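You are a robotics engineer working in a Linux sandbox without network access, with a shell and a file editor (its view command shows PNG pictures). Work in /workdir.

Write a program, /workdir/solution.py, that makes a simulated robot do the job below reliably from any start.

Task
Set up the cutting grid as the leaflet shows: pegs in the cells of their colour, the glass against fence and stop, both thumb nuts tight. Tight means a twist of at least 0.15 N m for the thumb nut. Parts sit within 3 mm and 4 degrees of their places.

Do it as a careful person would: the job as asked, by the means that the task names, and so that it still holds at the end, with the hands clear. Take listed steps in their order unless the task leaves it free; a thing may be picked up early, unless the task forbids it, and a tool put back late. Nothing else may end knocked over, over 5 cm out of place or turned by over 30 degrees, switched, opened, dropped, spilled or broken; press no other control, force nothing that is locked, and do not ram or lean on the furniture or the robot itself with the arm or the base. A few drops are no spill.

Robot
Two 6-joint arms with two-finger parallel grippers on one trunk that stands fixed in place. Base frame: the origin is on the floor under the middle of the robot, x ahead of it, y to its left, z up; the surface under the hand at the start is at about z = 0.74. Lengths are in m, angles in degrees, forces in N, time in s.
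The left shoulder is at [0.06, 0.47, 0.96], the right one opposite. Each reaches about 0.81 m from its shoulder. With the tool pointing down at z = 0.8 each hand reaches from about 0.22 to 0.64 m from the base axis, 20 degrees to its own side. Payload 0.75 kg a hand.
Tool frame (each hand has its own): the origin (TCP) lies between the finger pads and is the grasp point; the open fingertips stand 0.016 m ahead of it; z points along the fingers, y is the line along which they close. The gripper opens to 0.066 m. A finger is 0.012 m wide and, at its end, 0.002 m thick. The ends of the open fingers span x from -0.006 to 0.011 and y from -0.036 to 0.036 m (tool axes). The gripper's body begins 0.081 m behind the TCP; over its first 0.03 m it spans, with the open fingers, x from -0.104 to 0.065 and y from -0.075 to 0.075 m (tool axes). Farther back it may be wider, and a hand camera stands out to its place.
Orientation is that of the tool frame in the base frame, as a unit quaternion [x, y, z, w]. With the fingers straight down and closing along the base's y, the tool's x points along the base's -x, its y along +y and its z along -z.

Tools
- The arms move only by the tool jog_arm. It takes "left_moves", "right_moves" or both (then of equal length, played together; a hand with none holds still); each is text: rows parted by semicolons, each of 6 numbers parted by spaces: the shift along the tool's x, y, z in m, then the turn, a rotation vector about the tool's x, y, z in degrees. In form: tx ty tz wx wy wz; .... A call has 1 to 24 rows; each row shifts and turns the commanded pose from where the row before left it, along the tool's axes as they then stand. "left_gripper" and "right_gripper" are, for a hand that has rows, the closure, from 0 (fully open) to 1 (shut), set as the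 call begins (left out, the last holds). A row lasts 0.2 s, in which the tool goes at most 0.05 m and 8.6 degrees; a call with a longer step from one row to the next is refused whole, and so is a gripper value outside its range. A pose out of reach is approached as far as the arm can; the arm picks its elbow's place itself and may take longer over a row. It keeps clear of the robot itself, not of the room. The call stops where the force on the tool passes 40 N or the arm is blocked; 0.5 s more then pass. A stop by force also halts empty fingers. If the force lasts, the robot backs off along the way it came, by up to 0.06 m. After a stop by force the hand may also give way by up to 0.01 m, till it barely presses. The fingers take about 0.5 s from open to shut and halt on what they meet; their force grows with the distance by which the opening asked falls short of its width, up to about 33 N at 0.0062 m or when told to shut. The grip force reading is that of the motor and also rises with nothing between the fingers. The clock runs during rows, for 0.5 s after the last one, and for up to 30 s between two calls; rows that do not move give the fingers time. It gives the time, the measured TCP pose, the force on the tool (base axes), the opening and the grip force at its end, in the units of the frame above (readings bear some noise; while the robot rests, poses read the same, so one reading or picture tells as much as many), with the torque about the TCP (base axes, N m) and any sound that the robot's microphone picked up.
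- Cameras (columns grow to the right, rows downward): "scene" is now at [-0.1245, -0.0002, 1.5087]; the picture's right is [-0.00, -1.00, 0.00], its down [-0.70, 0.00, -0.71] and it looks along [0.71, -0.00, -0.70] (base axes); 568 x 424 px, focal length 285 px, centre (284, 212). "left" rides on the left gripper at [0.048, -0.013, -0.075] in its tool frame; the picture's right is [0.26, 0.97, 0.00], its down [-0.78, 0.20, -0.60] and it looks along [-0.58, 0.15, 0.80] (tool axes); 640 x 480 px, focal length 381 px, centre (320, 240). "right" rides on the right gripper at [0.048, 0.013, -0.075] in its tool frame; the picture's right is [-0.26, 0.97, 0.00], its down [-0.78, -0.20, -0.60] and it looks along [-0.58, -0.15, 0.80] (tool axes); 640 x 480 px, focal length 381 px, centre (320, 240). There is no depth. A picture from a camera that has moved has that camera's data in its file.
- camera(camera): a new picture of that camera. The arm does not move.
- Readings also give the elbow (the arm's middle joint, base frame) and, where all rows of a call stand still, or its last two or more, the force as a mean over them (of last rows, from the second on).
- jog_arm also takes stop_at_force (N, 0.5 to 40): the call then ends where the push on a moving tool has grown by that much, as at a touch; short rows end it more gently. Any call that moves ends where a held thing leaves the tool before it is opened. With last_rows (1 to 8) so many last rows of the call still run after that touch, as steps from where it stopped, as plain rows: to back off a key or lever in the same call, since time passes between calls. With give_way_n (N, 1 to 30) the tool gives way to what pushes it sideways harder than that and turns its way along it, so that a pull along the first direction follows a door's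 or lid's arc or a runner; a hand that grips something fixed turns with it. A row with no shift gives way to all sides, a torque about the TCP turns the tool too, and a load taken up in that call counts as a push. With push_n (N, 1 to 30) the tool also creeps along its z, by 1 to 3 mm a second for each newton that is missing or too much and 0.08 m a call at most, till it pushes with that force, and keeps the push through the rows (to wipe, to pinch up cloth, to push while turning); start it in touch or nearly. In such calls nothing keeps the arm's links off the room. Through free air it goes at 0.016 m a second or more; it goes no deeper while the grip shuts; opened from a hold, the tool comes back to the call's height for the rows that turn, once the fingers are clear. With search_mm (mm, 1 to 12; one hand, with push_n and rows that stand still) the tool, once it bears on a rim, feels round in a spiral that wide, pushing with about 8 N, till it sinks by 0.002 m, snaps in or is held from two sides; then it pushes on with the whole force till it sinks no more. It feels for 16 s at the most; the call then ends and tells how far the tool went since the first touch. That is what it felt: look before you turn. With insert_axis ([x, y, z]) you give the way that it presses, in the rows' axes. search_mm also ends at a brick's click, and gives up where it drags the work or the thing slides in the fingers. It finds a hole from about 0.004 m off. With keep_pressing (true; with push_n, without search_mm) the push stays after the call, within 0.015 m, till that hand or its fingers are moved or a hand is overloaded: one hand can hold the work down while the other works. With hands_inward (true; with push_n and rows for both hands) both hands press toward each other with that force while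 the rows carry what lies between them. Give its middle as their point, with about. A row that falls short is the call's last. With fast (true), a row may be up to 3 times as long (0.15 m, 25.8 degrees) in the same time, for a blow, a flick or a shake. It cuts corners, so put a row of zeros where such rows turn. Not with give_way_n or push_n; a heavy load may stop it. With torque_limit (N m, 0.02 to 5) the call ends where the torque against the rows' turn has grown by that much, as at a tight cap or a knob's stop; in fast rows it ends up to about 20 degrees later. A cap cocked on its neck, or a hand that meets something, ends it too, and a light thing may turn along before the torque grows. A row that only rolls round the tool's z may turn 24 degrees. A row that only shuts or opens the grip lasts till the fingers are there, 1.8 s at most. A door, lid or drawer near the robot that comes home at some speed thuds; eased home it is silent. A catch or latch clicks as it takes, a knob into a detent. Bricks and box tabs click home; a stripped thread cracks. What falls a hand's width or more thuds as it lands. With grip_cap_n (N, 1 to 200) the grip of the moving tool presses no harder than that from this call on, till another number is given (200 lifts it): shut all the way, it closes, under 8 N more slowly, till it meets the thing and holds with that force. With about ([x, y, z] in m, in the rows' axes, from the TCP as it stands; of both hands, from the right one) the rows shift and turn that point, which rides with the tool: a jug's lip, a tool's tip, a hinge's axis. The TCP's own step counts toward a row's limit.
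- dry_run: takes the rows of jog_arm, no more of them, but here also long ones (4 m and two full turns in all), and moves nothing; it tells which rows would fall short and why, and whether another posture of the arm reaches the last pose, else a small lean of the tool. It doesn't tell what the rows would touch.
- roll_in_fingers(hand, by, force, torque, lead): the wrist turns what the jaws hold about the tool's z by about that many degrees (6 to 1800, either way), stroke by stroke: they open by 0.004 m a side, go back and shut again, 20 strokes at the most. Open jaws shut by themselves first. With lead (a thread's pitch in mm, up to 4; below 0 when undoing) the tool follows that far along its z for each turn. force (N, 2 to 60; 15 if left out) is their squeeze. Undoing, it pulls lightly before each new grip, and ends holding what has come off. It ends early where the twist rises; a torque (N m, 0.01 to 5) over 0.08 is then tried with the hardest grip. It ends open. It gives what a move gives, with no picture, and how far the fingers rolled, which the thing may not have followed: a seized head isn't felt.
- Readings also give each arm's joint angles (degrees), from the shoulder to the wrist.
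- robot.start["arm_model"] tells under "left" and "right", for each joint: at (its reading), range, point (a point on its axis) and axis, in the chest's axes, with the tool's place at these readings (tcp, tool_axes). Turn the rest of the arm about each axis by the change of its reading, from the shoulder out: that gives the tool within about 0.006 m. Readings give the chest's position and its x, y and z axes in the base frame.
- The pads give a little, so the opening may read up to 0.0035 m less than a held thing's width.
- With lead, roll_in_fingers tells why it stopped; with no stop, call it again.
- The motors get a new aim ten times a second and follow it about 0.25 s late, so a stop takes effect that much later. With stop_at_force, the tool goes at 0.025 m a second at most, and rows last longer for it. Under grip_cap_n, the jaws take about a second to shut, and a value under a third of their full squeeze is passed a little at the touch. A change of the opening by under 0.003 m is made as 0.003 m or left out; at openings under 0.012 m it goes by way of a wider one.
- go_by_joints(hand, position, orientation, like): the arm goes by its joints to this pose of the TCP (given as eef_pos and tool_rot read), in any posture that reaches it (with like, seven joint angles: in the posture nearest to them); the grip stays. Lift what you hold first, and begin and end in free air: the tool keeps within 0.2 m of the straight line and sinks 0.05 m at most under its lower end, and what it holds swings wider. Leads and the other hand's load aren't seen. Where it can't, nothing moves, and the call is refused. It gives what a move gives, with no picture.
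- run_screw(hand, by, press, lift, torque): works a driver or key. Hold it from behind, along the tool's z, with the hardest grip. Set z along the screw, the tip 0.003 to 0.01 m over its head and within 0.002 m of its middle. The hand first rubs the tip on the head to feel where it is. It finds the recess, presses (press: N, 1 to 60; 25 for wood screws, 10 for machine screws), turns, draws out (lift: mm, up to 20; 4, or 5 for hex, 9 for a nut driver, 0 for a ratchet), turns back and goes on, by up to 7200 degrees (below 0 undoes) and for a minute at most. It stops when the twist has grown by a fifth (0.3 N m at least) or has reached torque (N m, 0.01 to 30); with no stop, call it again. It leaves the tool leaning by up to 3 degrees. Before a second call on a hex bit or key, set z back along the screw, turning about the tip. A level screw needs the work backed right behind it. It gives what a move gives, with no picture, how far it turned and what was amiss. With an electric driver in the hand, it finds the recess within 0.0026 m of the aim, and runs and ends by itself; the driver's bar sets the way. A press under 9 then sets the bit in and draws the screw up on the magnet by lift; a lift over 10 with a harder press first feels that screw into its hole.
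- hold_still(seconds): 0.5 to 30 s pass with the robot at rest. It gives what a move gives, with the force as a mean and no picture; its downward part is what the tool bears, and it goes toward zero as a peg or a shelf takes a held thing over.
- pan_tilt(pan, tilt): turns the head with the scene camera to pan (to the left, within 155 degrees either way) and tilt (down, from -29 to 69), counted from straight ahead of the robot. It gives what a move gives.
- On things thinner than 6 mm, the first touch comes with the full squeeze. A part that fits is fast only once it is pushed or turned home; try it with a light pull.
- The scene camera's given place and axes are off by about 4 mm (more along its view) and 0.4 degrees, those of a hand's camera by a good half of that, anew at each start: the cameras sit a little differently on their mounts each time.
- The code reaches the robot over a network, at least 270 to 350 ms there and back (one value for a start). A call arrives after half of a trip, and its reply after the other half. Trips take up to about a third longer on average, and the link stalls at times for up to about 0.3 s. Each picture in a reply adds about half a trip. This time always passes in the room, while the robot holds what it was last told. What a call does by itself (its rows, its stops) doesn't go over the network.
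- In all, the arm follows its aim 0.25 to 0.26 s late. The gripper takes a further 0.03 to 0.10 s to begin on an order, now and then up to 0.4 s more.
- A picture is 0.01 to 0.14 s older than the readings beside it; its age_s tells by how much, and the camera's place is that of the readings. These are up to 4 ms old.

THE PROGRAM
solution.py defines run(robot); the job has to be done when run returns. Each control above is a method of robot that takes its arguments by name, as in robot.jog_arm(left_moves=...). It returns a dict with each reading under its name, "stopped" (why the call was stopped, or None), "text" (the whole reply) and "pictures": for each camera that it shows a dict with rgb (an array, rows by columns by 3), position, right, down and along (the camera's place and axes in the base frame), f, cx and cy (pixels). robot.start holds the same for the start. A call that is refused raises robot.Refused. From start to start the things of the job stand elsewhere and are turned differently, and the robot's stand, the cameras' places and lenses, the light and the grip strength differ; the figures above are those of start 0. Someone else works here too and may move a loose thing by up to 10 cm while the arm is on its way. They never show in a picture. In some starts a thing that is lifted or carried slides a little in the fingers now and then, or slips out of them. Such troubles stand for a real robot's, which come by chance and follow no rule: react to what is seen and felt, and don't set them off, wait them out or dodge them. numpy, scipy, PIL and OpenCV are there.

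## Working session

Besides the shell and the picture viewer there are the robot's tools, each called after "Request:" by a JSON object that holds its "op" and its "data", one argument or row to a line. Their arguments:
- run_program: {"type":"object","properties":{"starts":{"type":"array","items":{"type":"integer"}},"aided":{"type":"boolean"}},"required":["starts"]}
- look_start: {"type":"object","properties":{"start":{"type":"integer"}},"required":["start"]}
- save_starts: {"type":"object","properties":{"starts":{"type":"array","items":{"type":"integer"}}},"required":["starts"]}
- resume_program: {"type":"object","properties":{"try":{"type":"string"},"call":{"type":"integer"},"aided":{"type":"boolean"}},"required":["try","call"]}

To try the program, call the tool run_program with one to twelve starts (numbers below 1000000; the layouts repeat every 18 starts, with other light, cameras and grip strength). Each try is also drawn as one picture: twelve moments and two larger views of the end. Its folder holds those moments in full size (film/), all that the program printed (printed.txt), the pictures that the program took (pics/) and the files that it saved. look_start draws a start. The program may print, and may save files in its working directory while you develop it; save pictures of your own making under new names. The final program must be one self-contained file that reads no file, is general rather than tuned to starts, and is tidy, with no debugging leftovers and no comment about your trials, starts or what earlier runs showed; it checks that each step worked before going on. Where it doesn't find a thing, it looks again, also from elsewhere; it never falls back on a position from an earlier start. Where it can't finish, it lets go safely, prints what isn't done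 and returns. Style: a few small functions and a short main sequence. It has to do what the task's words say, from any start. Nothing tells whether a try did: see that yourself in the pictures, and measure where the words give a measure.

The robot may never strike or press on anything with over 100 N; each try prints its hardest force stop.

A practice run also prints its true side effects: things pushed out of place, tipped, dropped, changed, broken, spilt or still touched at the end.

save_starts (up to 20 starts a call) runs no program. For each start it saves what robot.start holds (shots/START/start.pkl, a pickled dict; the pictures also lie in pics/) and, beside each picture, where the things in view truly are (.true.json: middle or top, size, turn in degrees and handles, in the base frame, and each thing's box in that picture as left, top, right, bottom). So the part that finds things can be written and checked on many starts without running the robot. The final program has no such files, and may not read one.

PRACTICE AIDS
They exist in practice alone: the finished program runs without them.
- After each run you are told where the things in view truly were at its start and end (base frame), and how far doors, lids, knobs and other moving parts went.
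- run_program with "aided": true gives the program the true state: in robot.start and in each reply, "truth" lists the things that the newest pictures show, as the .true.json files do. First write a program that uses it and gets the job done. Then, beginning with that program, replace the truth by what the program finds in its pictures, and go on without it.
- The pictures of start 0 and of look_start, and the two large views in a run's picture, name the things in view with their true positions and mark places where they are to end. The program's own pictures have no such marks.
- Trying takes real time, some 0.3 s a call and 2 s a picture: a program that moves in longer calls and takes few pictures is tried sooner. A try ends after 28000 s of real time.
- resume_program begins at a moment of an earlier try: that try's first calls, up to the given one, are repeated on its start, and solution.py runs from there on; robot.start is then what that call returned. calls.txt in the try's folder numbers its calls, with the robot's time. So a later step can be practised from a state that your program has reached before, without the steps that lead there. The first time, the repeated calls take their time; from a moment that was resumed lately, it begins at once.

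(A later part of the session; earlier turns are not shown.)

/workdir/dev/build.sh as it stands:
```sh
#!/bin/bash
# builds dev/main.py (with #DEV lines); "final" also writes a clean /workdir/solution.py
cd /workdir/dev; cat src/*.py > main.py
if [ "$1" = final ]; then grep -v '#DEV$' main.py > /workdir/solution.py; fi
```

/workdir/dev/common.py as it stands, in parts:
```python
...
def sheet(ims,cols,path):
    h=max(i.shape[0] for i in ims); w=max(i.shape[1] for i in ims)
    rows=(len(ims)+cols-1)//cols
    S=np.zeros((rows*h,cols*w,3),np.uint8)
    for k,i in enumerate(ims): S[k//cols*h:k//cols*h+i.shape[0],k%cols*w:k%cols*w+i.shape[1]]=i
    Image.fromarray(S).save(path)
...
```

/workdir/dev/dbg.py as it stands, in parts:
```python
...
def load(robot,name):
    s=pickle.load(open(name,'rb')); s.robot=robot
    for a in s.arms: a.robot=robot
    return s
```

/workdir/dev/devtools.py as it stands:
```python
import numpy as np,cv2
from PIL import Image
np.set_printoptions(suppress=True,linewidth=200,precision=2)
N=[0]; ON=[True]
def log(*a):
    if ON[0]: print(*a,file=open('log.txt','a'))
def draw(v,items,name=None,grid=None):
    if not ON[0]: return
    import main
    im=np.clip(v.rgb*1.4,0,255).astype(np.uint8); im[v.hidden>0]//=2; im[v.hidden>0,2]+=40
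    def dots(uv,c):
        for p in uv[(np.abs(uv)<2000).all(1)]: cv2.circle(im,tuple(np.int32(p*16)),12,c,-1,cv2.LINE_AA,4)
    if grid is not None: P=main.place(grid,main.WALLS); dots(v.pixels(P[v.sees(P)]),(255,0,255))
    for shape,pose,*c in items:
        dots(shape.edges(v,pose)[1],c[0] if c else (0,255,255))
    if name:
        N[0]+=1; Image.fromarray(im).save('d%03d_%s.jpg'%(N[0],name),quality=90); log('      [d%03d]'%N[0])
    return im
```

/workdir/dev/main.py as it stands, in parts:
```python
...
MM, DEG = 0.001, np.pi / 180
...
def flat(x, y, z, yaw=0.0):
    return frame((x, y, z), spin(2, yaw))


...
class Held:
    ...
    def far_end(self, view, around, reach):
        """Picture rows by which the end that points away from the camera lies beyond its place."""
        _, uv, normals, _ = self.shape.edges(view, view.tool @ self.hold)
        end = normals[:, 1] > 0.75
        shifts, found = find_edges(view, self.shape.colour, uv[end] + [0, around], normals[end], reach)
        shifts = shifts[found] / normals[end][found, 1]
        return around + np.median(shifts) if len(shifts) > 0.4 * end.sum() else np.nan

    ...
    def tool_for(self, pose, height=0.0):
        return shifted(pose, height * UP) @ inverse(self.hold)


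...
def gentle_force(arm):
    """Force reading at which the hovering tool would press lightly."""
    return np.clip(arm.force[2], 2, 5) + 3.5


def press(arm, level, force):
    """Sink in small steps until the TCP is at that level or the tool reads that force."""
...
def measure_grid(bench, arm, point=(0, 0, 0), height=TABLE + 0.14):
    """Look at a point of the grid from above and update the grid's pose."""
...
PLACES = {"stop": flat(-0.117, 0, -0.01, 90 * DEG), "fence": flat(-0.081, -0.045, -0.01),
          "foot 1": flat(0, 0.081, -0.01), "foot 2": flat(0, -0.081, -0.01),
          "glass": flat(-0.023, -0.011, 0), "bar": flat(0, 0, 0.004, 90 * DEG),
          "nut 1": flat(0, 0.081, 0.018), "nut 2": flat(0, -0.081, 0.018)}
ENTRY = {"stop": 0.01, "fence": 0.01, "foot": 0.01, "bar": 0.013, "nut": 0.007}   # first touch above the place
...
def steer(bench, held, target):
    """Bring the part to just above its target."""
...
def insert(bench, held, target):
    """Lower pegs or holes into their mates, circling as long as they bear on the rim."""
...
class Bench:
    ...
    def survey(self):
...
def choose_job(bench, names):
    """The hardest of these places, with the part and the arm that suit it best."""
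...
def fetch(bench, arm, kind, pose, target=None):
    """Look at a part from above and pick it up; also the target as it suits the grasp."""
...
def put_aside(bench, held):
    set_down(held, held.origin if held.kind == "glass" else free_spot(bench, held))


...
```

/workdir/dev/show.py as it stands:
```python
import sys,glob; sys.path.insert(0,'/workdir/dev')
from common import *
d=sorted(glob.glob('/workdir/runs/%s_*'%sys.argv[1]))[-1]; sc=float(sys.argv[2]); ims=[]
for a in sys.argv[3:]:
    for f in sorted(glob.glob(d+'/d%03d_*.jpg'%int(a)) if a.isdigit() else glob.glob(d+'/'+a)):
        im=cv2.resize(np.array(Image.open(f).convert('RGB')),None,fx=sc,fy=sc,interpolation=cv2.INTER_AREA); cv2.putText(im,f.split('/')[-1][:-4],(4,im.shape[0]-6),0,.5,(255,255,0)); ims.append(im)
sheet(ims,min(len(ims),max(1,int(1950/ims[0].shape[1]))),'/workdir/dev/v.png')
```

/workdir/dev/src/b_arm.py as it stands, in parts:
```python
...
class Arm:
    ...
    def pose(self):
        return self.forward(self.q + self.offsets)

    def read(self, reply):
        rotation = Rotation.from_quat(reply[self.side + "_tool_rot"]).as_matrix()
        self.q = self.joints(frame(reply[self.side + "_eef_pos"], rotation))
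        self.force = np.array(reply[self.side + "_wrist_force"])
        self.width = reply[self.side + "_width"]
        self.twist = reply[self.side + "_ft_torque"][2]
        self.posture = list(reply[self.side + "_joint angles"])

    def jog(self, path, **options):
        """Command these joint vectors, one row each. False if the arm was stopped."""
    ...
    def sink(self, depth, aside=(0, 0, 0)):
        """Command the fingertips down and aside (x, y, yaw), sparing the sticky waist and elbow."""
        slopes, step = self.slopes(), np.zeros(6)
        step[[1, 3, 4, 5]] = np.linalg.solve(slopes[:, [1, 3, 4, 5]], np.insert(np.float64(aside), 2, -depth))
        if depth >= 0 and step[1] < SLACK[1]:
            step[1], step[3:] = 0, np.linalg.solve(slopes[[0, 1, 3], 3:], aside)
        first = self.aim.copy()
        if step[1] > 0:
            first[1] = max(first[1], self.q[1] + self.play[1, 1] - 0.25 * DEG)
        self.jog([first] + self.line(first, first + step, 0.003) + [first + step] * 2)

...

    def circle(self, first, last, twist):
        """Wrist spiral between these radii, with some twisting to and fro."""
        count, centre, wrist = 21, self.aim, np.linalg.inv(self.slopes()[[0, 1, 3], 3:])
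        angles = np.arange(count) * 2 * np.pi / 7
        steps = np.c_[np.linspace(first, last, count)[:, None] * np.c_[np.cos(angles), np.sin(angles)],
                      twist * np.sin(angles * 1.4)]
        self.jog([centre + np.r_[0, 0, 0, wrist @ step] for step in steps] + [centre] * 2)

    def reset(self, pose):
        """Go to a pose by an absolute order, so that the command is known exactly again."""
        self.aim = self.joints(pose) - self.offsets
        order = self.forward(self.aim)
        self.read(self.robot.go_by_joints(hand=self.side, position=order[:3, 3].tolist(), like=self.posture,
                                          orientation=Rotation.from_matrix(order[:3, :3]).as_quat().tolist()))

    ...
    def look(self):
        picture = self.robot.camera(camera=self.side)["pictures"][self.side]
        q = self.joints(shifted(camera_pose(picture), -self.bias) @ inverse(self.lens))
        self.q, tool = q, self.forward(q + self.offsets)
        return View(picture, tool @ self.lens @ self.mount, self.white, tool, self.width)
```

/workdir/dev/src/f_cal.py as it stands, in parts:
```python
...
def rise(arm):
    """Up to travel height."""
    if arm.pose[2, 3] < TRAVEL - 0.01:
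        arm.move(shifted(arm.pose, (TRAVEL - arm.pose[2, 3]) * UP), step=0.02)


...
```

```bash
cd /workdir; cat > dev/ls_ <<'E'
#!/bin/bash
# short log: ls_ RUN [start]
grep -E 'TRUTH|=====|TROUBLE|CHECK|SAVED|  grasp|started|twists|survey' /workdir/runs/$1_start${2:-*}/log.txt | cut -c1-${W:-170}
E
chmod +x dev/ls_; dev/ls_ 044
```

```text
TRUTH grid(402 -96 -94)
SAVED ['stop', 'fence'] t 126.5
TRUTH grid(402 -96 -94)
  survey [0.59 0.29 1.45]
===== job stop left [0.45 0.14] [0.41 0.02]
===== slide [-0.02  0.02  0.  ] from [ 0.4 -0.1] blocking []
TRUTH grid(382 -83 -94)
  survey [-3.49 -2.37  1.68]
===== job stop left [0.45 0.13] [0.39 0.03]
  grasp 0.3 along 0.0 pitch 0 [-39.97  57.98  62.7   -0.    59.31  38.56] [-53.49  63.49  50.38  -0.01  66.14 -48.15] 0.11
  CHECK stop [0.24 1.69 0.49]
TRUTH grid(383 -84 -94) stop[-117 1 -10 0]
  survey [ 0.47 -2.14  0.64]
===== job fence left [0.43 0.32] [ 0.34 -0.  ]
  grasp 0.5 along 0.014 pitch 0 [-20.71  40.35  98.11   0.    41.54  21.56] [-58.55  61.48  54.51  -0.    64.02  37.07] 0.11
  CHECK fence [ 0.29  0.76 -0.03]
SAVED ['foot 1', 'foot 2'] t 355.4
TRUTH grid(383 -84 -94) fence[-81 -44 -10 0] stop[-116 1 -10 0]
  survey [ 0.08 -1.55  0.63]
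===== job foot 1 right [ 0.3  -0.42] [ 0.46 -0.1 ]
  grasp 0.3 along 0.0 pitch 0 [ 12.25  23.04 132.66  -0.    24.3   39.85] [ 43.28  62.86  51.86   0.08  65.28 -41.1 ] 0.11
  CHECK foot 1 [-0.66  0.34  0.31]
TRUTH grid(383 -84 -94) fence[-81 -44 -10 0] stop[-116 1 -10 0] foot[0 81 -10 0]
  survey [-0.43 -2.18  0.64]
===== job foot 2 left [0.36 0.18] [ 0.3  -0.08]
===== slide [-0.04  0.06  0.  ] from [ 0.38 -0.09] blocking []
TRUTH grid(346 -33 -95) fence[-80 -44 -10 0] stop[-116 -0 -10 0] foot[-0 81 -10 0]
  survey [-0.24 -1.68  0.86]
===== job foot 2 left [0.36 0.18] [ 0.26 -0.03]
  grasp 0.3 along 0.0 pitch 0 [-43.46  43.76  91.45   0.    44.8   47.98] [-68.15  61.23  55.18   0.01  63.58  27.92] 0.109
  CHECK foot 2 [ 0.69  0.5  -0.27]
SAVED ['glass'] t 576.0
TRUTH grid(346 -33 -95) fence[-80 -44 -10 0] stop[-116 -0 -10 0] foot[1 -80 -10 0] foot[-0 81 -10 0]
  survey [-0.6  -1.12  1.06]
===== job glass left [0.55 0.2 ] [ 0.33 -0.01]
  grasp 0.7 along -0.01 pitch 0 [-29.36  67.88  42.07  -0.    70.05  62.39] [-61.19  67.3   43.66  -0.01  69.05  34.88] 0.069
  CHECK glass [ 0.21  0.4  -0.17]
SAVED ['bar'] t 652.4
TRUTH grid(348 -34 -95) fence[-81 -45 -10 0] stop[-117 -0 -10 0] foot[0 -81 -10 0] foot[-1 81 -10 0] glass[-24 -11 0 0]
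  survey [-0.38 -3.15  2.07]
===== job bar right [ 0.53 -0.36] [ 0.34 -0.04]
  grasp 0.5 along 0.0 pitch 0 [10.16 53.44 73.83  0.   52.73 73.63] [56.86 56.75 62.68  0.13 60.57 62.86] 0.102
TROUBLE the bar does not go in
TRUTH grid(348 -33 -95) fence[-80 -45 -10 0] stop[-116 -0 -10 0] foot[1 -81 -10 0] foot[-0 81 -10 0] glass[-23 -11 0 0]
  survey [-0.73 -1.66  2.1 ]
TRUTH grid(348 -33 -95) fence[-80 -45 -10 0] stop[-116 -0 -10 0] foot[1 -81 -10 0] foot[-0 81 -10 0] glass[-23 -11 0 0]
  survey [-0.73 -1.66  2.1 ]
===== job bar right [ 0.4  -0.45] [ 0.34 -0.04]
  grasp 0.2 along -0.0 pitch 0 [  3.2   35.16 111.11  -0.    33.73   0.15] [56.87 56.8  62.6   0.13 60.61 62.87] 0.102
TROUBLE the bar does not go in
TRUTH grid(343 -34 -95) fence[-81 -44 -10 -1] stop[-117 1 -10 -1] foot[0 -81 -10 0] foot[1 80 -10 0] glass[-23 -11 0 -1]
  survey [-7.03 -4.15  0.1 ]
TRUTH grid(343 -34 -95) fence[-81 -44 -10 -1] stop[-117 1 -10 -1] foot[0 -81 -10 0] foot[1 80 -10 0] glass[-23 -11 0 -1]
  survey [-7.03 -4.15  0.1 ]
===== job bar right [ 0.42 -0.45] [ 0.34 -0.04]
  grasp 0.2 along -0.0 pitch 0 [  3.    37.12 107.08  -0.    35.8    1.31] [57.32 56.07 63.99  0.11 59.91 63.89] 0.102
TROUBLE the bar does not go in
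TRUTH grid(342 -35 -95) fence[-81 -45 -10 0] stop[-117 -0 -10 0] foot[-1 -81 -10 0] foot[0 80 -10 0] glass[-23 -11 0 0]
  survey [-1.36 -3.17  1.67]
TRUTH grid(342 -35 -95) fence[-81 -45 -10 0] stop[-117 -0 -10 0] foot[-1 -81 -10 0] foot[0 80 -10 0] glass[-23 -11 0 0]
  survey [-1.36 -3.17  1.67]
===== job bar right [ 0.42 -0.45] [ 0.34 -0.04]
  grasp 0.2 along -0.0 pitch 0 [  3.34  36.73 107.89  -0.    35.38   0.44] [57.41 55.88 64.4   0.12 59.71 63.76] 0.102
  CHECK bar 0.9295039164490861 [-0.65 -0.78  0.   -0.    0.   -0.29]
SAVED ['nut 1', 'nut 2'] t 1150.9
TRUTH grid(342 -35 -95) fence[-81 -45 -10 0] stop[-117 -0 -10 0] foot[-1 -81 -10 0] foot[0 80 -10 0] glass[-23 -11 0 0] bar[-1 -1 4 -1]
  survey [ 0.07 -1.9   1.41]
===== job nut 1 right [ 0.32 -0.3 ] [ 0.42 -0.05]
  grasp 0.0 along -0.0 pitch 0 [ 33.55  31.17 119.15  -0.    29.68   3.63] [ 49.84  62.77  47.79   0.13  69.45 116.21] 0.102
  started -2.4914637016741903 [4.1 6.6 5.4] 0.0269
  twists [0.25, 0.34, 0.35] 0.0254 2.1495658439935017
  twists [0.07, 0.28, 0.36] 0.0252 2.488290936177739
  twists [-0.04, 0.15, 0.26] 0.0252 2.547559176191036
  CHECK nut 0.9078101 [-0.   0.2 16. ]
TRUTH grid(341 -36 -96) fence[-81 -46 -10 0] stop[-117 -0 -10 0] foot[0 -80 -10 0] foot[-1 81 -10 -1] glass[-23 -11 0 0] bar[-0 1 4 -0] nut[-1 81 18 -6]
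  survey [ 0.77 -3.49  0.89]
===== job nut 2 right [ 0.42 -0.29] [ 0.26 -0.03]
  grasp 0.0 along -0.0 pitch 0 [26.62 42.61 95.71  0.   41.68 10.22] [ 66.09  49.08  74.36   0.12  56.51 132.91] 0.102
  started -2.999541024484298 [1.3 1.7 9. ] 0.0253
  twists [0.18, 0.22, 0.26] 0.0253 1.96634920747238
  twists [0.08, 0.2, 0.36] 0.0251 2.2525767168497506
  twists [0.01, 0.21, 0.25] 0.0252 1.689574133066518
  CHECK nut 1.1145189 [ 0. -0. 16.]
TRUTH grid(340 -38 -95) fence[-81 -44 -10 -1] stop[-118 1 -10 0] foot[-1 -81 -10 -2] foot[-0 81 -10 -1] glass[-23 -11 0 -1] bar[0 0 4 -1] nut[-1 -81 18 3] nut[-0 81 18 -6
```

```bash
cd /workdir; awk '/===== job bar/{n++} n==2' runs/044_start22/log.txt | grep -v 'in hand' | cut -c1-120 | head -60; cd dev; ls ../runs/044_start22 | grep bar | sed -n '10,20p' | tr '\n' ' '
```

```text
===== job bar right [ 0.4  -0.45] [ 0.34 -0.04]
   grid fit 608 608 misfit 0.0 [-0.3 -0.1 -0.5  0.   0.2  0. ]
      [d076]
  locate bar 0.5 0.68 [-2.04 -2.53  0.   -0.   -0.   -2.95]
      [d077]
  grasp 0.2 along -0.0 pitch 0 [  3.2   35.16 111.11  -0.    33.73   0.15] [56.87 56.8  62.6   0.13 60.61 62.87] 0.102
  locate bar 1.0 0.56 [ 2.31 -0.53  0.   -0.   -0.    0.07]
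      [d078]
   press 0.6 [1.4 0.3 4.7]
   press 0.1 [-0.7 -0.2  4.3]
  at grasp [-0.69 -0.64  0.59  0.2   0.32  0.  ] [-0.7 -0.2  4.3]
  gripped bar 0.0238 [ 0.   -0.58  0.   -0.15  0.   -0.  ] row 0.6438215393563236
      [d079]
   grid fit 147 147 misfit 0.0 [ 0.4  0.2  0.7 -0.  -0.3  0. ]
  miss [-0.01 -1.28 34.3  -0.12  0.07  0.13] [1.  3.4 2.1]
      [d080]
   grid fit 90 115 misfit 0.0 [-0.2  0.1 -0.2 -0.   0.  -0. ]
  miss [ 1.35  0.31  7.32 -0.01 -0.07  0.06] [2.6 3.6 2.9]
      [d081]
   grid fit 77 106 misfit 0.0 [ 0.3  0.4 -0.1  0.  -0.  -0. ]
  miss [-0.36 -0.26  0.32 -0.08  0.38 -0.09] [3.2 5.4 1.8]
      [d082]
   press 14.5 [-2.1 -5.7  1.6]
   press 14.0 [-2.4 -5.3  6.8]
   circled [-0.74  0.47 11.88  0.39 -0.04 -0.28] [0.9 2.8 8.7]
   circled [-1.26 -0.06 11.64  0.15  0.06 -0.5 ] [-2.5 -4.6  6.7]
   circled [-2.49  1.14 11.33  0.38  0.18 -0.39] [ 5.1  7.6 10.2]
   circled [-2.12 -0.35 10.88 -0.08  0.05 -0.39] [-6.  -8.6  5.6]
   circled [-0.84  0.56  9.82  0.16 -0.05 -0.28] [0.2 0.8 3.5]
   press 9.8 [2.9 2.1 4.2]
   press 8.7 [1.6 0.7 5. ]
   press 7.1 [ 0.4 -1.4  8.4]
   circled [-2.68 -1.31 -2.65 -0.2   0.27 -0.09] [4.1 7.5 4.1]
TROUBLE the bar does not go in
TRUTH grid(343 -34 -95) fence[-81 -44 -10 -1] stop[-117 1 -10 -1] foot[0 -81 -10 0] foot[1 80 -10 0] glass[-23 -11 0 -1]
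  survey [-7.03 -4.15  0.1 ]
  scene bar []
  scene nut [(array([ 0.42, -0.29]), 1.75), (array([ 0.32, -0.3 ]), 1.69)]
      [d083]
   press 5.6 [-6.   0.3  3.3]
   press 2.6 [-5.7 -0.5  2.3]
   press 1.2 [-3.3  0.3  2.6]
   press 0.1 [-5.1 -0.2  3.6]
TRUTH grid(343 -34 -95) fence[-81 -44 -10 -1] stop[-117 1 -10 -1] foot[0 -81 -10 0] foot[1 80 -10 0] glass[-23 -11 0 -1]
  survey [-7.03 -4.15  0.1 ]
  scene bar [(array([ 0.42, -0.45]), 1.72)]
  scene nut [(array([ 0.42, -0.29]), 1.75), (array([ 0.32, -0.3 ]), 1.7)]
      [d084]
d077_loc_bar.jpg d078_loc_bar.jpg d079_grip_bar.jpg d080_watch_bar.jpg d081_watch_bar.jpg d082_watch_bar.jpg d086_loc_bar.jpg d087_loc_bar.jpg d088_grip_bar.jpg d089_watch_bar.jpg d090_watch_bar.jpg 
```

```bash
cd /workdir; grep -E 'job bar|press|circled|miss|TROUBLE' runs/044_start22/log.txt | awk '/job bar/{n++} n==1||n==3||n==4' | cut -c1-100 | awk '/miss/{m=$0; next} {if(m)print m; m=""; print}' | head -64; cd dev; python - <<'E'
from common import *
import glob
ims=[]
for n in (74,82,91,99):
    f=glob.glob('../runs/044_start22/d%03d_*'%n)[0]; print(f)
    im=np.array(Image.open(f)); ims.append(cv2.resize(im[:,200:480],None,fx=1.6,fy=1.6))
sheet(ims,4,'v.png')
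E
```

```text
===== job bar right [ 0.53 -0.36] [ 0.34 -0.04]
   press 0.7 [-2.1 -1.1  3.9]
   press -0.1 [ 0.  -0.7  3.1]
  miss [ 0.32  0.03 -0.32  0.36 -0.29  0.05] [-1.9 -3.6  3.4]
   press 13.2 [-1.3 -4.2  5. ]
   press 13.3 [-4.4 -6.5  8.1]
   circled [-0.65 -2.63 11.15 -0.15  0.54  0.26] [-1.  -1.   6.5]
   press 13.1 [-0.2 -2.2 10.8]
   circled [-1.37 -3.12 11.01 -0.27  0.65  0.14] [-3.8 -6.6  7.5]
   circled [-1.13 -3.32 10.61 -0.15  0.78  0.25] [-1.8 -4.1  8.7]
   circled [-0.24 -3.42  9.81 -0.14  0.78  0.24] [ 0.7  1.3 11.6]
   circled [-0.75 -1.98  9.15  0.09  0.79  0.24] [-3.9 -5.6  9.9]
   circled [-0.95 -1.03  7.91  0.31  0.67  0.35] [-4.2 -7.6  7.4]
TROUBLE the bar does not go in
   press 4.8 [2.4 0.7 3.8]
   press 2.6 [0.7 1.1 3.1]
   press 0.5 [0.1 0.  2.7]
   press -0.7 [ 0.9 -0.5  2.9]
===== job bar right [ 0.42 -0.45] [ 0.34 -0.04]
   press 0.8 [1.4 0.7 4.5]
   press -0.4 [0.9 1.2 5. ]
  miss [-0.44 -0.09  0.35  0.14  0.08 -0.07] [ 0.8  1.4 -0.4]
   press 13.5 [0.6 0.4 5.7]
   circled [-0.8  -0.61 11.48 -0.25 -0.04  0.26] [-0.9 -3.2  6.2]
   circled [-1.26  0.23 11.24 -0.03 -0.05  0.03] [0.2 0.9 6.7]
   circled [-2.04 -0.24 10.88 -0.38 -0.18  0.02] [1.4 2.  8.5]
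   circled [-1.77 -1.16 10.6  -0.5  -0.19  0.02] [-0.4 -1.   6.2]
   circled [-3.33 -1.33  9.94 -0.73 -0.2   0.36] [-0.8 -3.2  6.7]
   circled [-1.46 -3.18  6.78 -0.6   0.17  0.13] [-0.1 -1.   2.2]
TROUBLE the bar does not go in
   press 5.1 [ 3.3 -0.3  3.1]
   press 2.0 [ 3.9 -0.2  3.9]
   press 0.6 [ 0.1 -0.1  3.7]
   press -0.7 [-0.1  0.3  4. ]
===== job bar right [ 0.42 -0.45] [ 0.34 -0.04]
   press 0.5 [-0.9 -1.4  3.6]
   press -1.7 [-2.9  0.1  4.2]
  miss [ 0.39  0.77  0.08 -0.01  0.01  0.14] [-1.  -2.   2.9]
   press 12.7 [-1.  -2.9  2.3]
   press 9.8 [-0.6 -1.9  2.8]
   press 7.5 [2.1 2.  2.1]
   press 3.2 [-1.9 -3.9  3. ]
   press 2.0 [-1.  -1.3  2. ]
   press 1.2 [-0.5 -2.8  3.4]
   press 0.7 [-0.1  0.3  7.2]
   press 1.4 [-1.9 -2.2  5.2]
   press 0.1 [-2.1 -0.9  6.3]
  miss [-0.46  0.22 -0.02 -0.06  0.29 -0.13] [-1.2 -0.9  1.4]
   press 1.1 [-12.4 -15.1   0.2]
   press 1.1 [-13.1 -14.9   1.6]
   press 1.1 [-8.4 -9.6  3.6]
   press 1.1 [ 0.  -1.1  6.2]
   press 1.3 [-5.5 -2.6  4.6]
   press 0.4 [-4.9 -1.6  4.5]
   press -0.5 [-4.9 -2.2  3.3]
  miss [ 0.16  0.39  0.68  0.    0.14 -0.18] [-0.2  0.2  2.2]
   press 3.1 [-0.4 -1.6  0.7]
   press 1.4 [-1.4 -0.4  2.3]
   press 0.9 [-0.7 -0.1  5. ]
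   press 0.8 [0.3 2.2 6.3]
   press 0.6 [-2.  -5.5  7.2]
../runs/044_start22/d074_survey.jpg
../runs/044_start22/d082_watch_bar.jpg
../runs/044_start22/d091_watch_bar.jpg
../runs/044_start22/d099_grip_bar.jpg
```

View /workdir/dev/v.png

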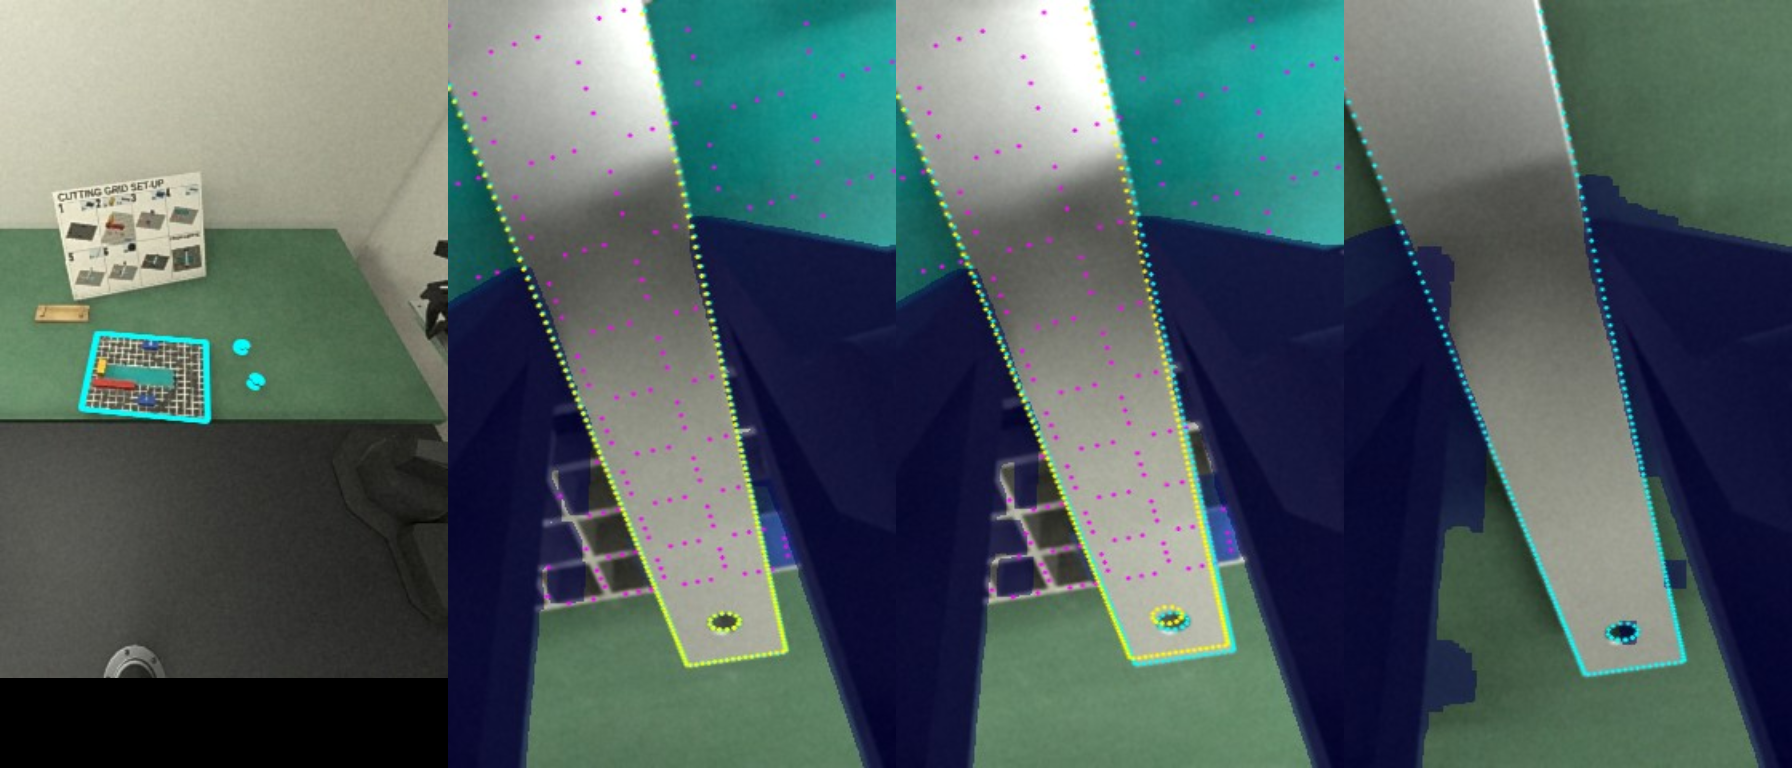

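```bash
cd /workdir; python - <<'E'
import re,numpy as np
np.set_printoptions(suppress=True,precision=2,linewidth=200)
R=[]
for l in open('runs/044_start22/jog.txt'):
    m=re.findall(r'\[([-\d. ]+)\]',l); side,n=l.split()[:2]
    R.append((side,int(n),*[np.array(x.split(),float) for x in m[:4]]))
# small downward steps in free air: commanded shoulder change, lag before, moved
k=0
for a,b in zip(R,R[1:]):
    d=b[2]-a[2]
    if a[0]==b[0] and abs(d[0])<.005 and abs(d[2])<.005 and .03<d[1]<1.2 and b[5][2]<5:
        k+=1
        if k%3==0: print(b[0][0],b[1],'elbow %3.0f d1 %.2f lag %.2f -> %.2f  dq1 %.2f dq2 %.2f dz %.1f'%(b[2][2],d[1],a[3][1],b[3][1],d[1]-b[3][1]+a[3][1],a[3][2]-b[3][2],b[4][2]-a[4][2]))
E
```

```text
r 4 elbow  46 d1 0.15 lag -0.29 -> -0.29  dq1 0.15 dq2 -0.22 dz -0.5
r 4 elbow  46 d1 0.11 lag -0.11 -> -0.29  dq1 0.29 dq2 -0.10 dz -2.1
l 4 elbow  62 d1 0.11 lag -0.48 -> -0.46  dq1 0.09 dq2 0.11 dz -1.3
l 5 elbow  50 d1 0.31 lag -0.69 -> -0.42  dq1 0.04 dq2 -0.05 dz -0.2
l 5 elbow  98 d1 0.50 lag -0.23 -> -0.18  dq1 0.45 dq2 0.01 dz -3.1
l 4 elbow  53 d1 0.28 lag -0.53 -> -0.41  dq1 0.16 dq2 -0.23 dz -0.3
l 5 elbow  53 d1 0.32 lag -0.61 -> -0.40  dq1 0.11 dq2 0.06 dz -1.3
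r 4 elbow  51 d1 0.21 lag -0.52 -> -0.57  dq1 0.26 dq2 0.02 dz -2.6
r 5 elbow  51 d1 0.41 lag -0.64 -> -0.38  dq1 0.15 dq2 0.01 dz -1.5
r 4 elbow  51 d1 0.31 lag -0.45 -> -0.40  dq1 0.26 dq2 -0.15 dz -1.8
r 4 elbow  54 d1 0.23 lag -0.43 -> -0.64  dq1 0.44 dq2 -0.26 dz -3.2
l 5 elbow  54 d1 0.37 lag -0.39 -> -0.56  dq1 0.54 dq2 0.08 dz -5.5
l 4 elbow  41 d1 0.24 lag -0.28 -> -0.51  dq1 0.47 dq2 -0.47 dz -2.3
l 6 elbow  42 d1 0.48 lag -0.58 -> -0.66  dq1 0.56 dq2 -0.02 dz -5.5
l 4 elbow  42 d1 0.12 lag -0.54 -> -0.59  dq1 0.17 dq2 -0.13 dz -0.9
r 4 elbow  74 d1 0.12 lag -0.43 -> -0.45  dq1 0.14 dq2 -0.08 dz -0.8
r 4 elbow  62 d1 0.15 lag -0.35 -> -0.45  dq1 0.25 dq2 0.13 dz -2.9
r 4 elbow 107 d1 0.28 lag -0.12 -> -0.12  dq1 0.28 dq2 0.10 dz -2.1
r 4 elbow 110 d1 0.31 lag -0.23 -> -0.26  dq1 0.34 dq2 0.01 dz -2.0
r 5 elbow  62 d1 0.37 lag -0.79 -> -0.34  dq1 -0.08 dq2 0.31 dz -0.6
r 5 elbow 106 d1 0.47 lag -0.09 -> -0.15  dq1 0.53 dq2 -0.13 dz -3.0
r 5 elbow 106 d1 0.69 lag -0.23 -> -0.11  dq1 0.57 dq2 0.06 dz -3.8
r 4 elbow 107 d1 0.47 lag -0.13 -> -0.25  dq1 0.59 dq2 0.03 dz -3.9
r 4 elbow 107 d1 0.16 lag -0.16 -> -0.22  dq1 0.22 dq2 -0.04 dz -1.2
r 4 elbow 107 d1 0.16 lag -0.15 -> -0.35  dq1 0.36 dq2 -0.05 dz -2.2
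r 4 elbow  64 d1 0.13 lag -0.46 -> -0.57  dq1 0.24 dq2 0.16 dz -2.8
r 5 elbow  64 d1 0.33 lag -0.48 -> -0.46  dq1 0.31 dq2 -0.11 dz -2.3
r 4 elbow  64 d1 0.15 lag -0.42 -> -0.35  dq1 0.08 dq2 0.01 dz -0.8
r 4 elbow  46 d1 0.22 lag -0.69 -> -0.63  dq1 0.16 dq2 0.06 dz -1.8
r 5 elbow  95 d1 0.59 lag -0.16 -> -0.07  dq1 0.50 dq2 -0.03 dz -3.5
r 4 elbow  95 d1 0.14 lag -0.04 -> -0.09  dq1 0.19 dq2 -0.10 dz -0.9
r 4 elbow  74 d1 0.26 lag -0.21 -> -0.07  dq1 0.12 dq2 0.17 dz -1.7
```

```bash
cd /workdir; head -3 runs/044_start22/calls.txt; cat > dev/cn <<'E'
#!/usr/bin/env python3
# cn RUN START: call numbers of the saved stages
import sys,glob,re
d=glob.glob('/workdir/runs/%s_start%s'%(sys.argv[1],sys.argv[2] if len(sys.argv)>2 else '*'))[0]
C=[l for l in open(d+'/calls.txt') if 'hold_still' in l]
S=[l.strip() for l in open(d+'/log.txt') if l.startswith('SAVED')]
for c,s in zip(C[-len(S):],S): print(c.strip(),'|',s)
E
chmod +x dev/cn; dev/cn 044
cd dev; python - <<'E'
p='src/b_arm.py'; s=open(p).read()
i=s.index('    def circle'); j=s.index('    def reset')
s=s[:i]+'''    def circle(self, first, last, twist, depth=0.0):
        """Wrist spiral between these radii, twisting to and fro and sinking by that depth."""
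        share = np.arange(1, 22) / 21
        angles, radii = share * 6 * np.pi, first + share * (last - first)
        steps = np.c_[radii * np.cos(angles), radii * np.sin(angles), -depth * share, twist * np.sin(angles * 1.4)]
        steps = np.r_[steps, [(0, 0, -depth, 0)] * 2]
        path, slopes = np.tile(self.aim, (len(steps), 1)), self.slopes()
        path[:, [1, 3, 4, 5]] += np.linalg.solve(slopes[:, [1, 3, 4, 5]], steps.T).T
        self.jog(list(path))

'''+s[j:]
open(p,'w').write(s)
E
./build.sh; cat > ../solution.py <<'E'
import sys; sys.path.insert(0,'/workdir/dev')
from dbg import *
import devtools
def trial(b,held,target,variant):
    arm=held.arm
    devtools.ON[0]=False
    steer(b,held,target@flat(0,0,ENTRY[held.kind]))
    level,force=held.tool_for(b.grid@target)[2,3],gentle_force(arm); out=[]
    z=lambda:round((arm.pose[2,3]-level)/MM,1)
    out.append(z())
    if variant=='A': arm.circle(1*MM,2.5*MM,1*DEG,arm.pose[2,3]-level-ENTRY[held.kind]+.004); out.append(('s',z()))
    for r in (2.5,4,5.5,7,8.5,10):
        press(arm,level-.002,force); out.append(z())
        if arm.pose[2,3]<level+.002: break
        arm.circle((r-1)*MM,(r+1)*MM,(.6+.25*r)*DEG,.001); out.append(('c',z()))
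    devtools.ON[0]=True
    rise(arm); v=arm.look()
    log(variant,*[str(o).replace('np.float64','') for o in out],'row',round(held.far_end(v,held.row,8)-held.row,1))
    held.row=held.far_end(v,held.row,8)
def run(robot):
    b=load(robot,'/workdir/runs/044_start22/bar.pkl'); b.survey()
    name,part,arm=choose_job(b,['bar'])
    for k in range(3):
        held,target=fetch(b,arm,'bar',part,PLACES['bar'])
        for v in 'ABAB' if k%2 else 'BABA':
            try: trial(b,held,target,v)
            except Trouble as e: devtools.ON[0]=True; log('T',e)
            measure_grid(b,arm) if 0 else None
        b.survey(); put_aside(b,held); b.survey(); name,part,arm=choose_job(b,['bar']); measure_grid(b,arm)
E
```

```text
1 1.4 s pan_tilt
2 7.0 s jog_arm
3 8.9 s jog_arm
49 126.5 s hold_still | SAVED ['stop', 'fence'] t 126.5
166 355.4 s hold_still | SAVED ['foot 1', 'foot 2'] t 355.4
276 576.0 s hold_still | SAVED ['glass'] t 576.0
317 652.4 s hold_still | SAVED ['bar'] t 652.4
541 1150.9 s hold_still | SAVED ['nut 1', 'nut 2'] t 1150.9
```

Request:
{"op": "resume_program", "data": {
  "try": "044_start22",
  "call": 317,
  "aided": true
}}

```text
start 22: the program ran to its end; ended at 1388 s after 384 calls; force stops 0; side effects: none; picture: runs/045_start22/film.png
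truly, at the start (base frame, m): waffle cutting grid middle [0.402, -0.096, 0.748], turned -94.0 degrees; squaring fence middle [0.443, 0.325, 0.752], turned 139.0 degrees; glass stop middle [0.46, 0.143, 0.753], turned -167.0 degrees; bar foot middle [0.37, 0.182, 0.757], turned -91.0 degrees; bar foot middle [0.31, -0.416, 0.757], turned -27.0 degrees; long teal glass strip middle [0.556, 0.21, 0.759], turned -90.0 degrees; guide bar middle [0.539, -0.361, 0.747], turned 28.0 degrees; thumb nut middle [0.433, -0.283, 0.748], turned -176.0 degrees; thumb nut middle [0.326, -0.298, 0.748], turned 140.0 degrees; strip rest middle [0.556, 0.21, 0.749], turned -90.0 degrees
truly, at the end (base frame, m): waffle cutting grid middle [0.35, -0.031, 0.748], turned -95.0 degrees; squaring fence middle [0.311, 0.054, 0.758], turned 85.0 degrees; glass stop middle [0.359, 0.086, 0.759], turned -95.0 degrees; bar foot middle [0.269, -0.024, 0.763], turned -95.0 degrees; bar foot middle [0.43, -0.038, 0.763], turned 85.0 degrees; long teal glass strip middle [0.34, -0.007, 0.757], turned -95.0 degrees; guide bar middle [0.431, -0.445, 0.747], turned 95.0 degrees; thumb nut middle [0.433, -0.283, 0.748], turned -176.0 degrees; thumb nut middle [0.326, -0.298, 0.748], turned 140.0 degrees; strip rest middle [0.556, 0.21, 0.749], turned -91.0 degrees
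```

```bash
cd /workdir; grep -E '^(A|B|T) ' runs/045_start22/log.txt | tr -d "()'" | cut -c1-200
```

```text
B 13.4 11.2 c, 11.2 11.2 c, 10.6 10.6 c, 9.6 9.6 c, 8.3 8.3 c, 6.9 6.9 c, 5.0 row nan
A 14.1 s, 9.9 4.7 c, 4.5 4.5 c, 3.9 3.9 c, 3.1 3.1 c, 2.0 2.0 row nan
B 12.7 1.9 row nan
A 11.5 s, 10.7 2.2 c, 1.8 1.8 row nan
A 12.2 s, 10.5 -1.7 row -2.7
B 14.7 11.5 c, 6.7 -1.4 row 3.2
A 13.8 s, 9.6 -1.6 row -1.4
B 12.7 11.3 c, 11.2 11.2 c, 2.9 -2.1 row -0.9
B 15.5 -1.4 row -1.3
A 13.7 s, 10.5 -1.6 row -0.5
B 12.5 -1.5 row 0.0
A 13.3 s, 9.8 -1.0 row -0.4
```

```bash
cd /workdir; grep -hE 'locate bar|gripped bar|in hand bar' runs/044_start22/log.txt | awk '/in hand/{if(k++)next} /gripped/{k=0} {print}' | cut -c1-130; echo; grep -hE 'locate bar|gripped bar' runs/045_start22/log.txt | cut -c1-130; cd dev; ls ../runs/045_start22 | grep jpg | head -5; python show.py 044 1 66 67 68
```

```text
  locate bar 0.78 0.86 [  7.67 -21.7    0.     0.    -0.    -3.47]
  locate bar 0.8 0.46 [-1.1   2.6   0.   -0.    0.   -0.12]
  gripped bar 0.0238 [ 0.    0.64  0.   -0.07 -0.    0.03] row nan
  in hand bar 0.0238 None
  locate bar 0.5 0.68 [-2.04 -2.53  0.   -0.   -0.   -2.95]
  locate bar 1.0 0.56 [ 2.31 -0.53  0.   -0.   -0.    0.07]
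  gripped bar 0.0238 [ 0.   -0.58  0.   -0.15  0.   -0.  ] row 0.6438215393563236
  in hand bar 0.0238 0.54
  locate bar 0.63 0.59 [-3.   -1.54  0.   -0.   -0.    1.69]
  locate bar 1.0 0.57 [ 2.16 -0.71  0.   -0.   -0.   -0.03]
  gripped bar 0.0238 [ 0.   -0.42  0.   -0.29  0.    0.16] row 1.065006551797707
  in hand bar 0.0238 0.22
  locate bar 0.54 0.65 [-4.13 -3.46  0.   -0.   -0.   -3.1 ]
  locate bar 1.0 0.56 [ 2.12 -0.98  0.   -0.   -0.    0.01]
  gripped bar 0.0238 [ 0.   -0.86  0.    0.24 -0.   -0.11] row 1.2464585478807737
  in hand bar 0.0238 -0.07

  locate bar 0.78 0.92 [-8.89 13.27  0.    0.   -0.   -3.55]
  locate bar 0.87 0.57 [ 1.35 -2.82  0.    0.    0.    0.05]
  gripped bar 0.0238 [ 0.    2.34  0.   -0.29  0.    0.06] row nan
  locate bar 0.51 0.74 [-6.   -3.32  0.   -0.   -0.   -3.02]
  locate bar 1.0 0.59 [ 2.15 -0.69  0.   -0.   -0.    0.13]
  gripped bar 0.0238 [0.   0.45 0.   0.16 0.   0.18] row 1.6538906853506046
  locate bar 0.51 0.73 [-4.22 -3.08  0.   -0.   -0.   -3.2 ]
  locate bar 1.0 0.61 [ 1.8  -0.74  0.   -0.   -0.    0.2 ]
  gripped bar 0.0238 [ 0.   -0.3   0.    0.07  0.    0.26] row 2.177248563118272
d001_survey.jpg
d002_loc_bar.jpg
d003_loc_bar.jpg
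d004_grip_bar.jpg
d005_survey.jpg
```

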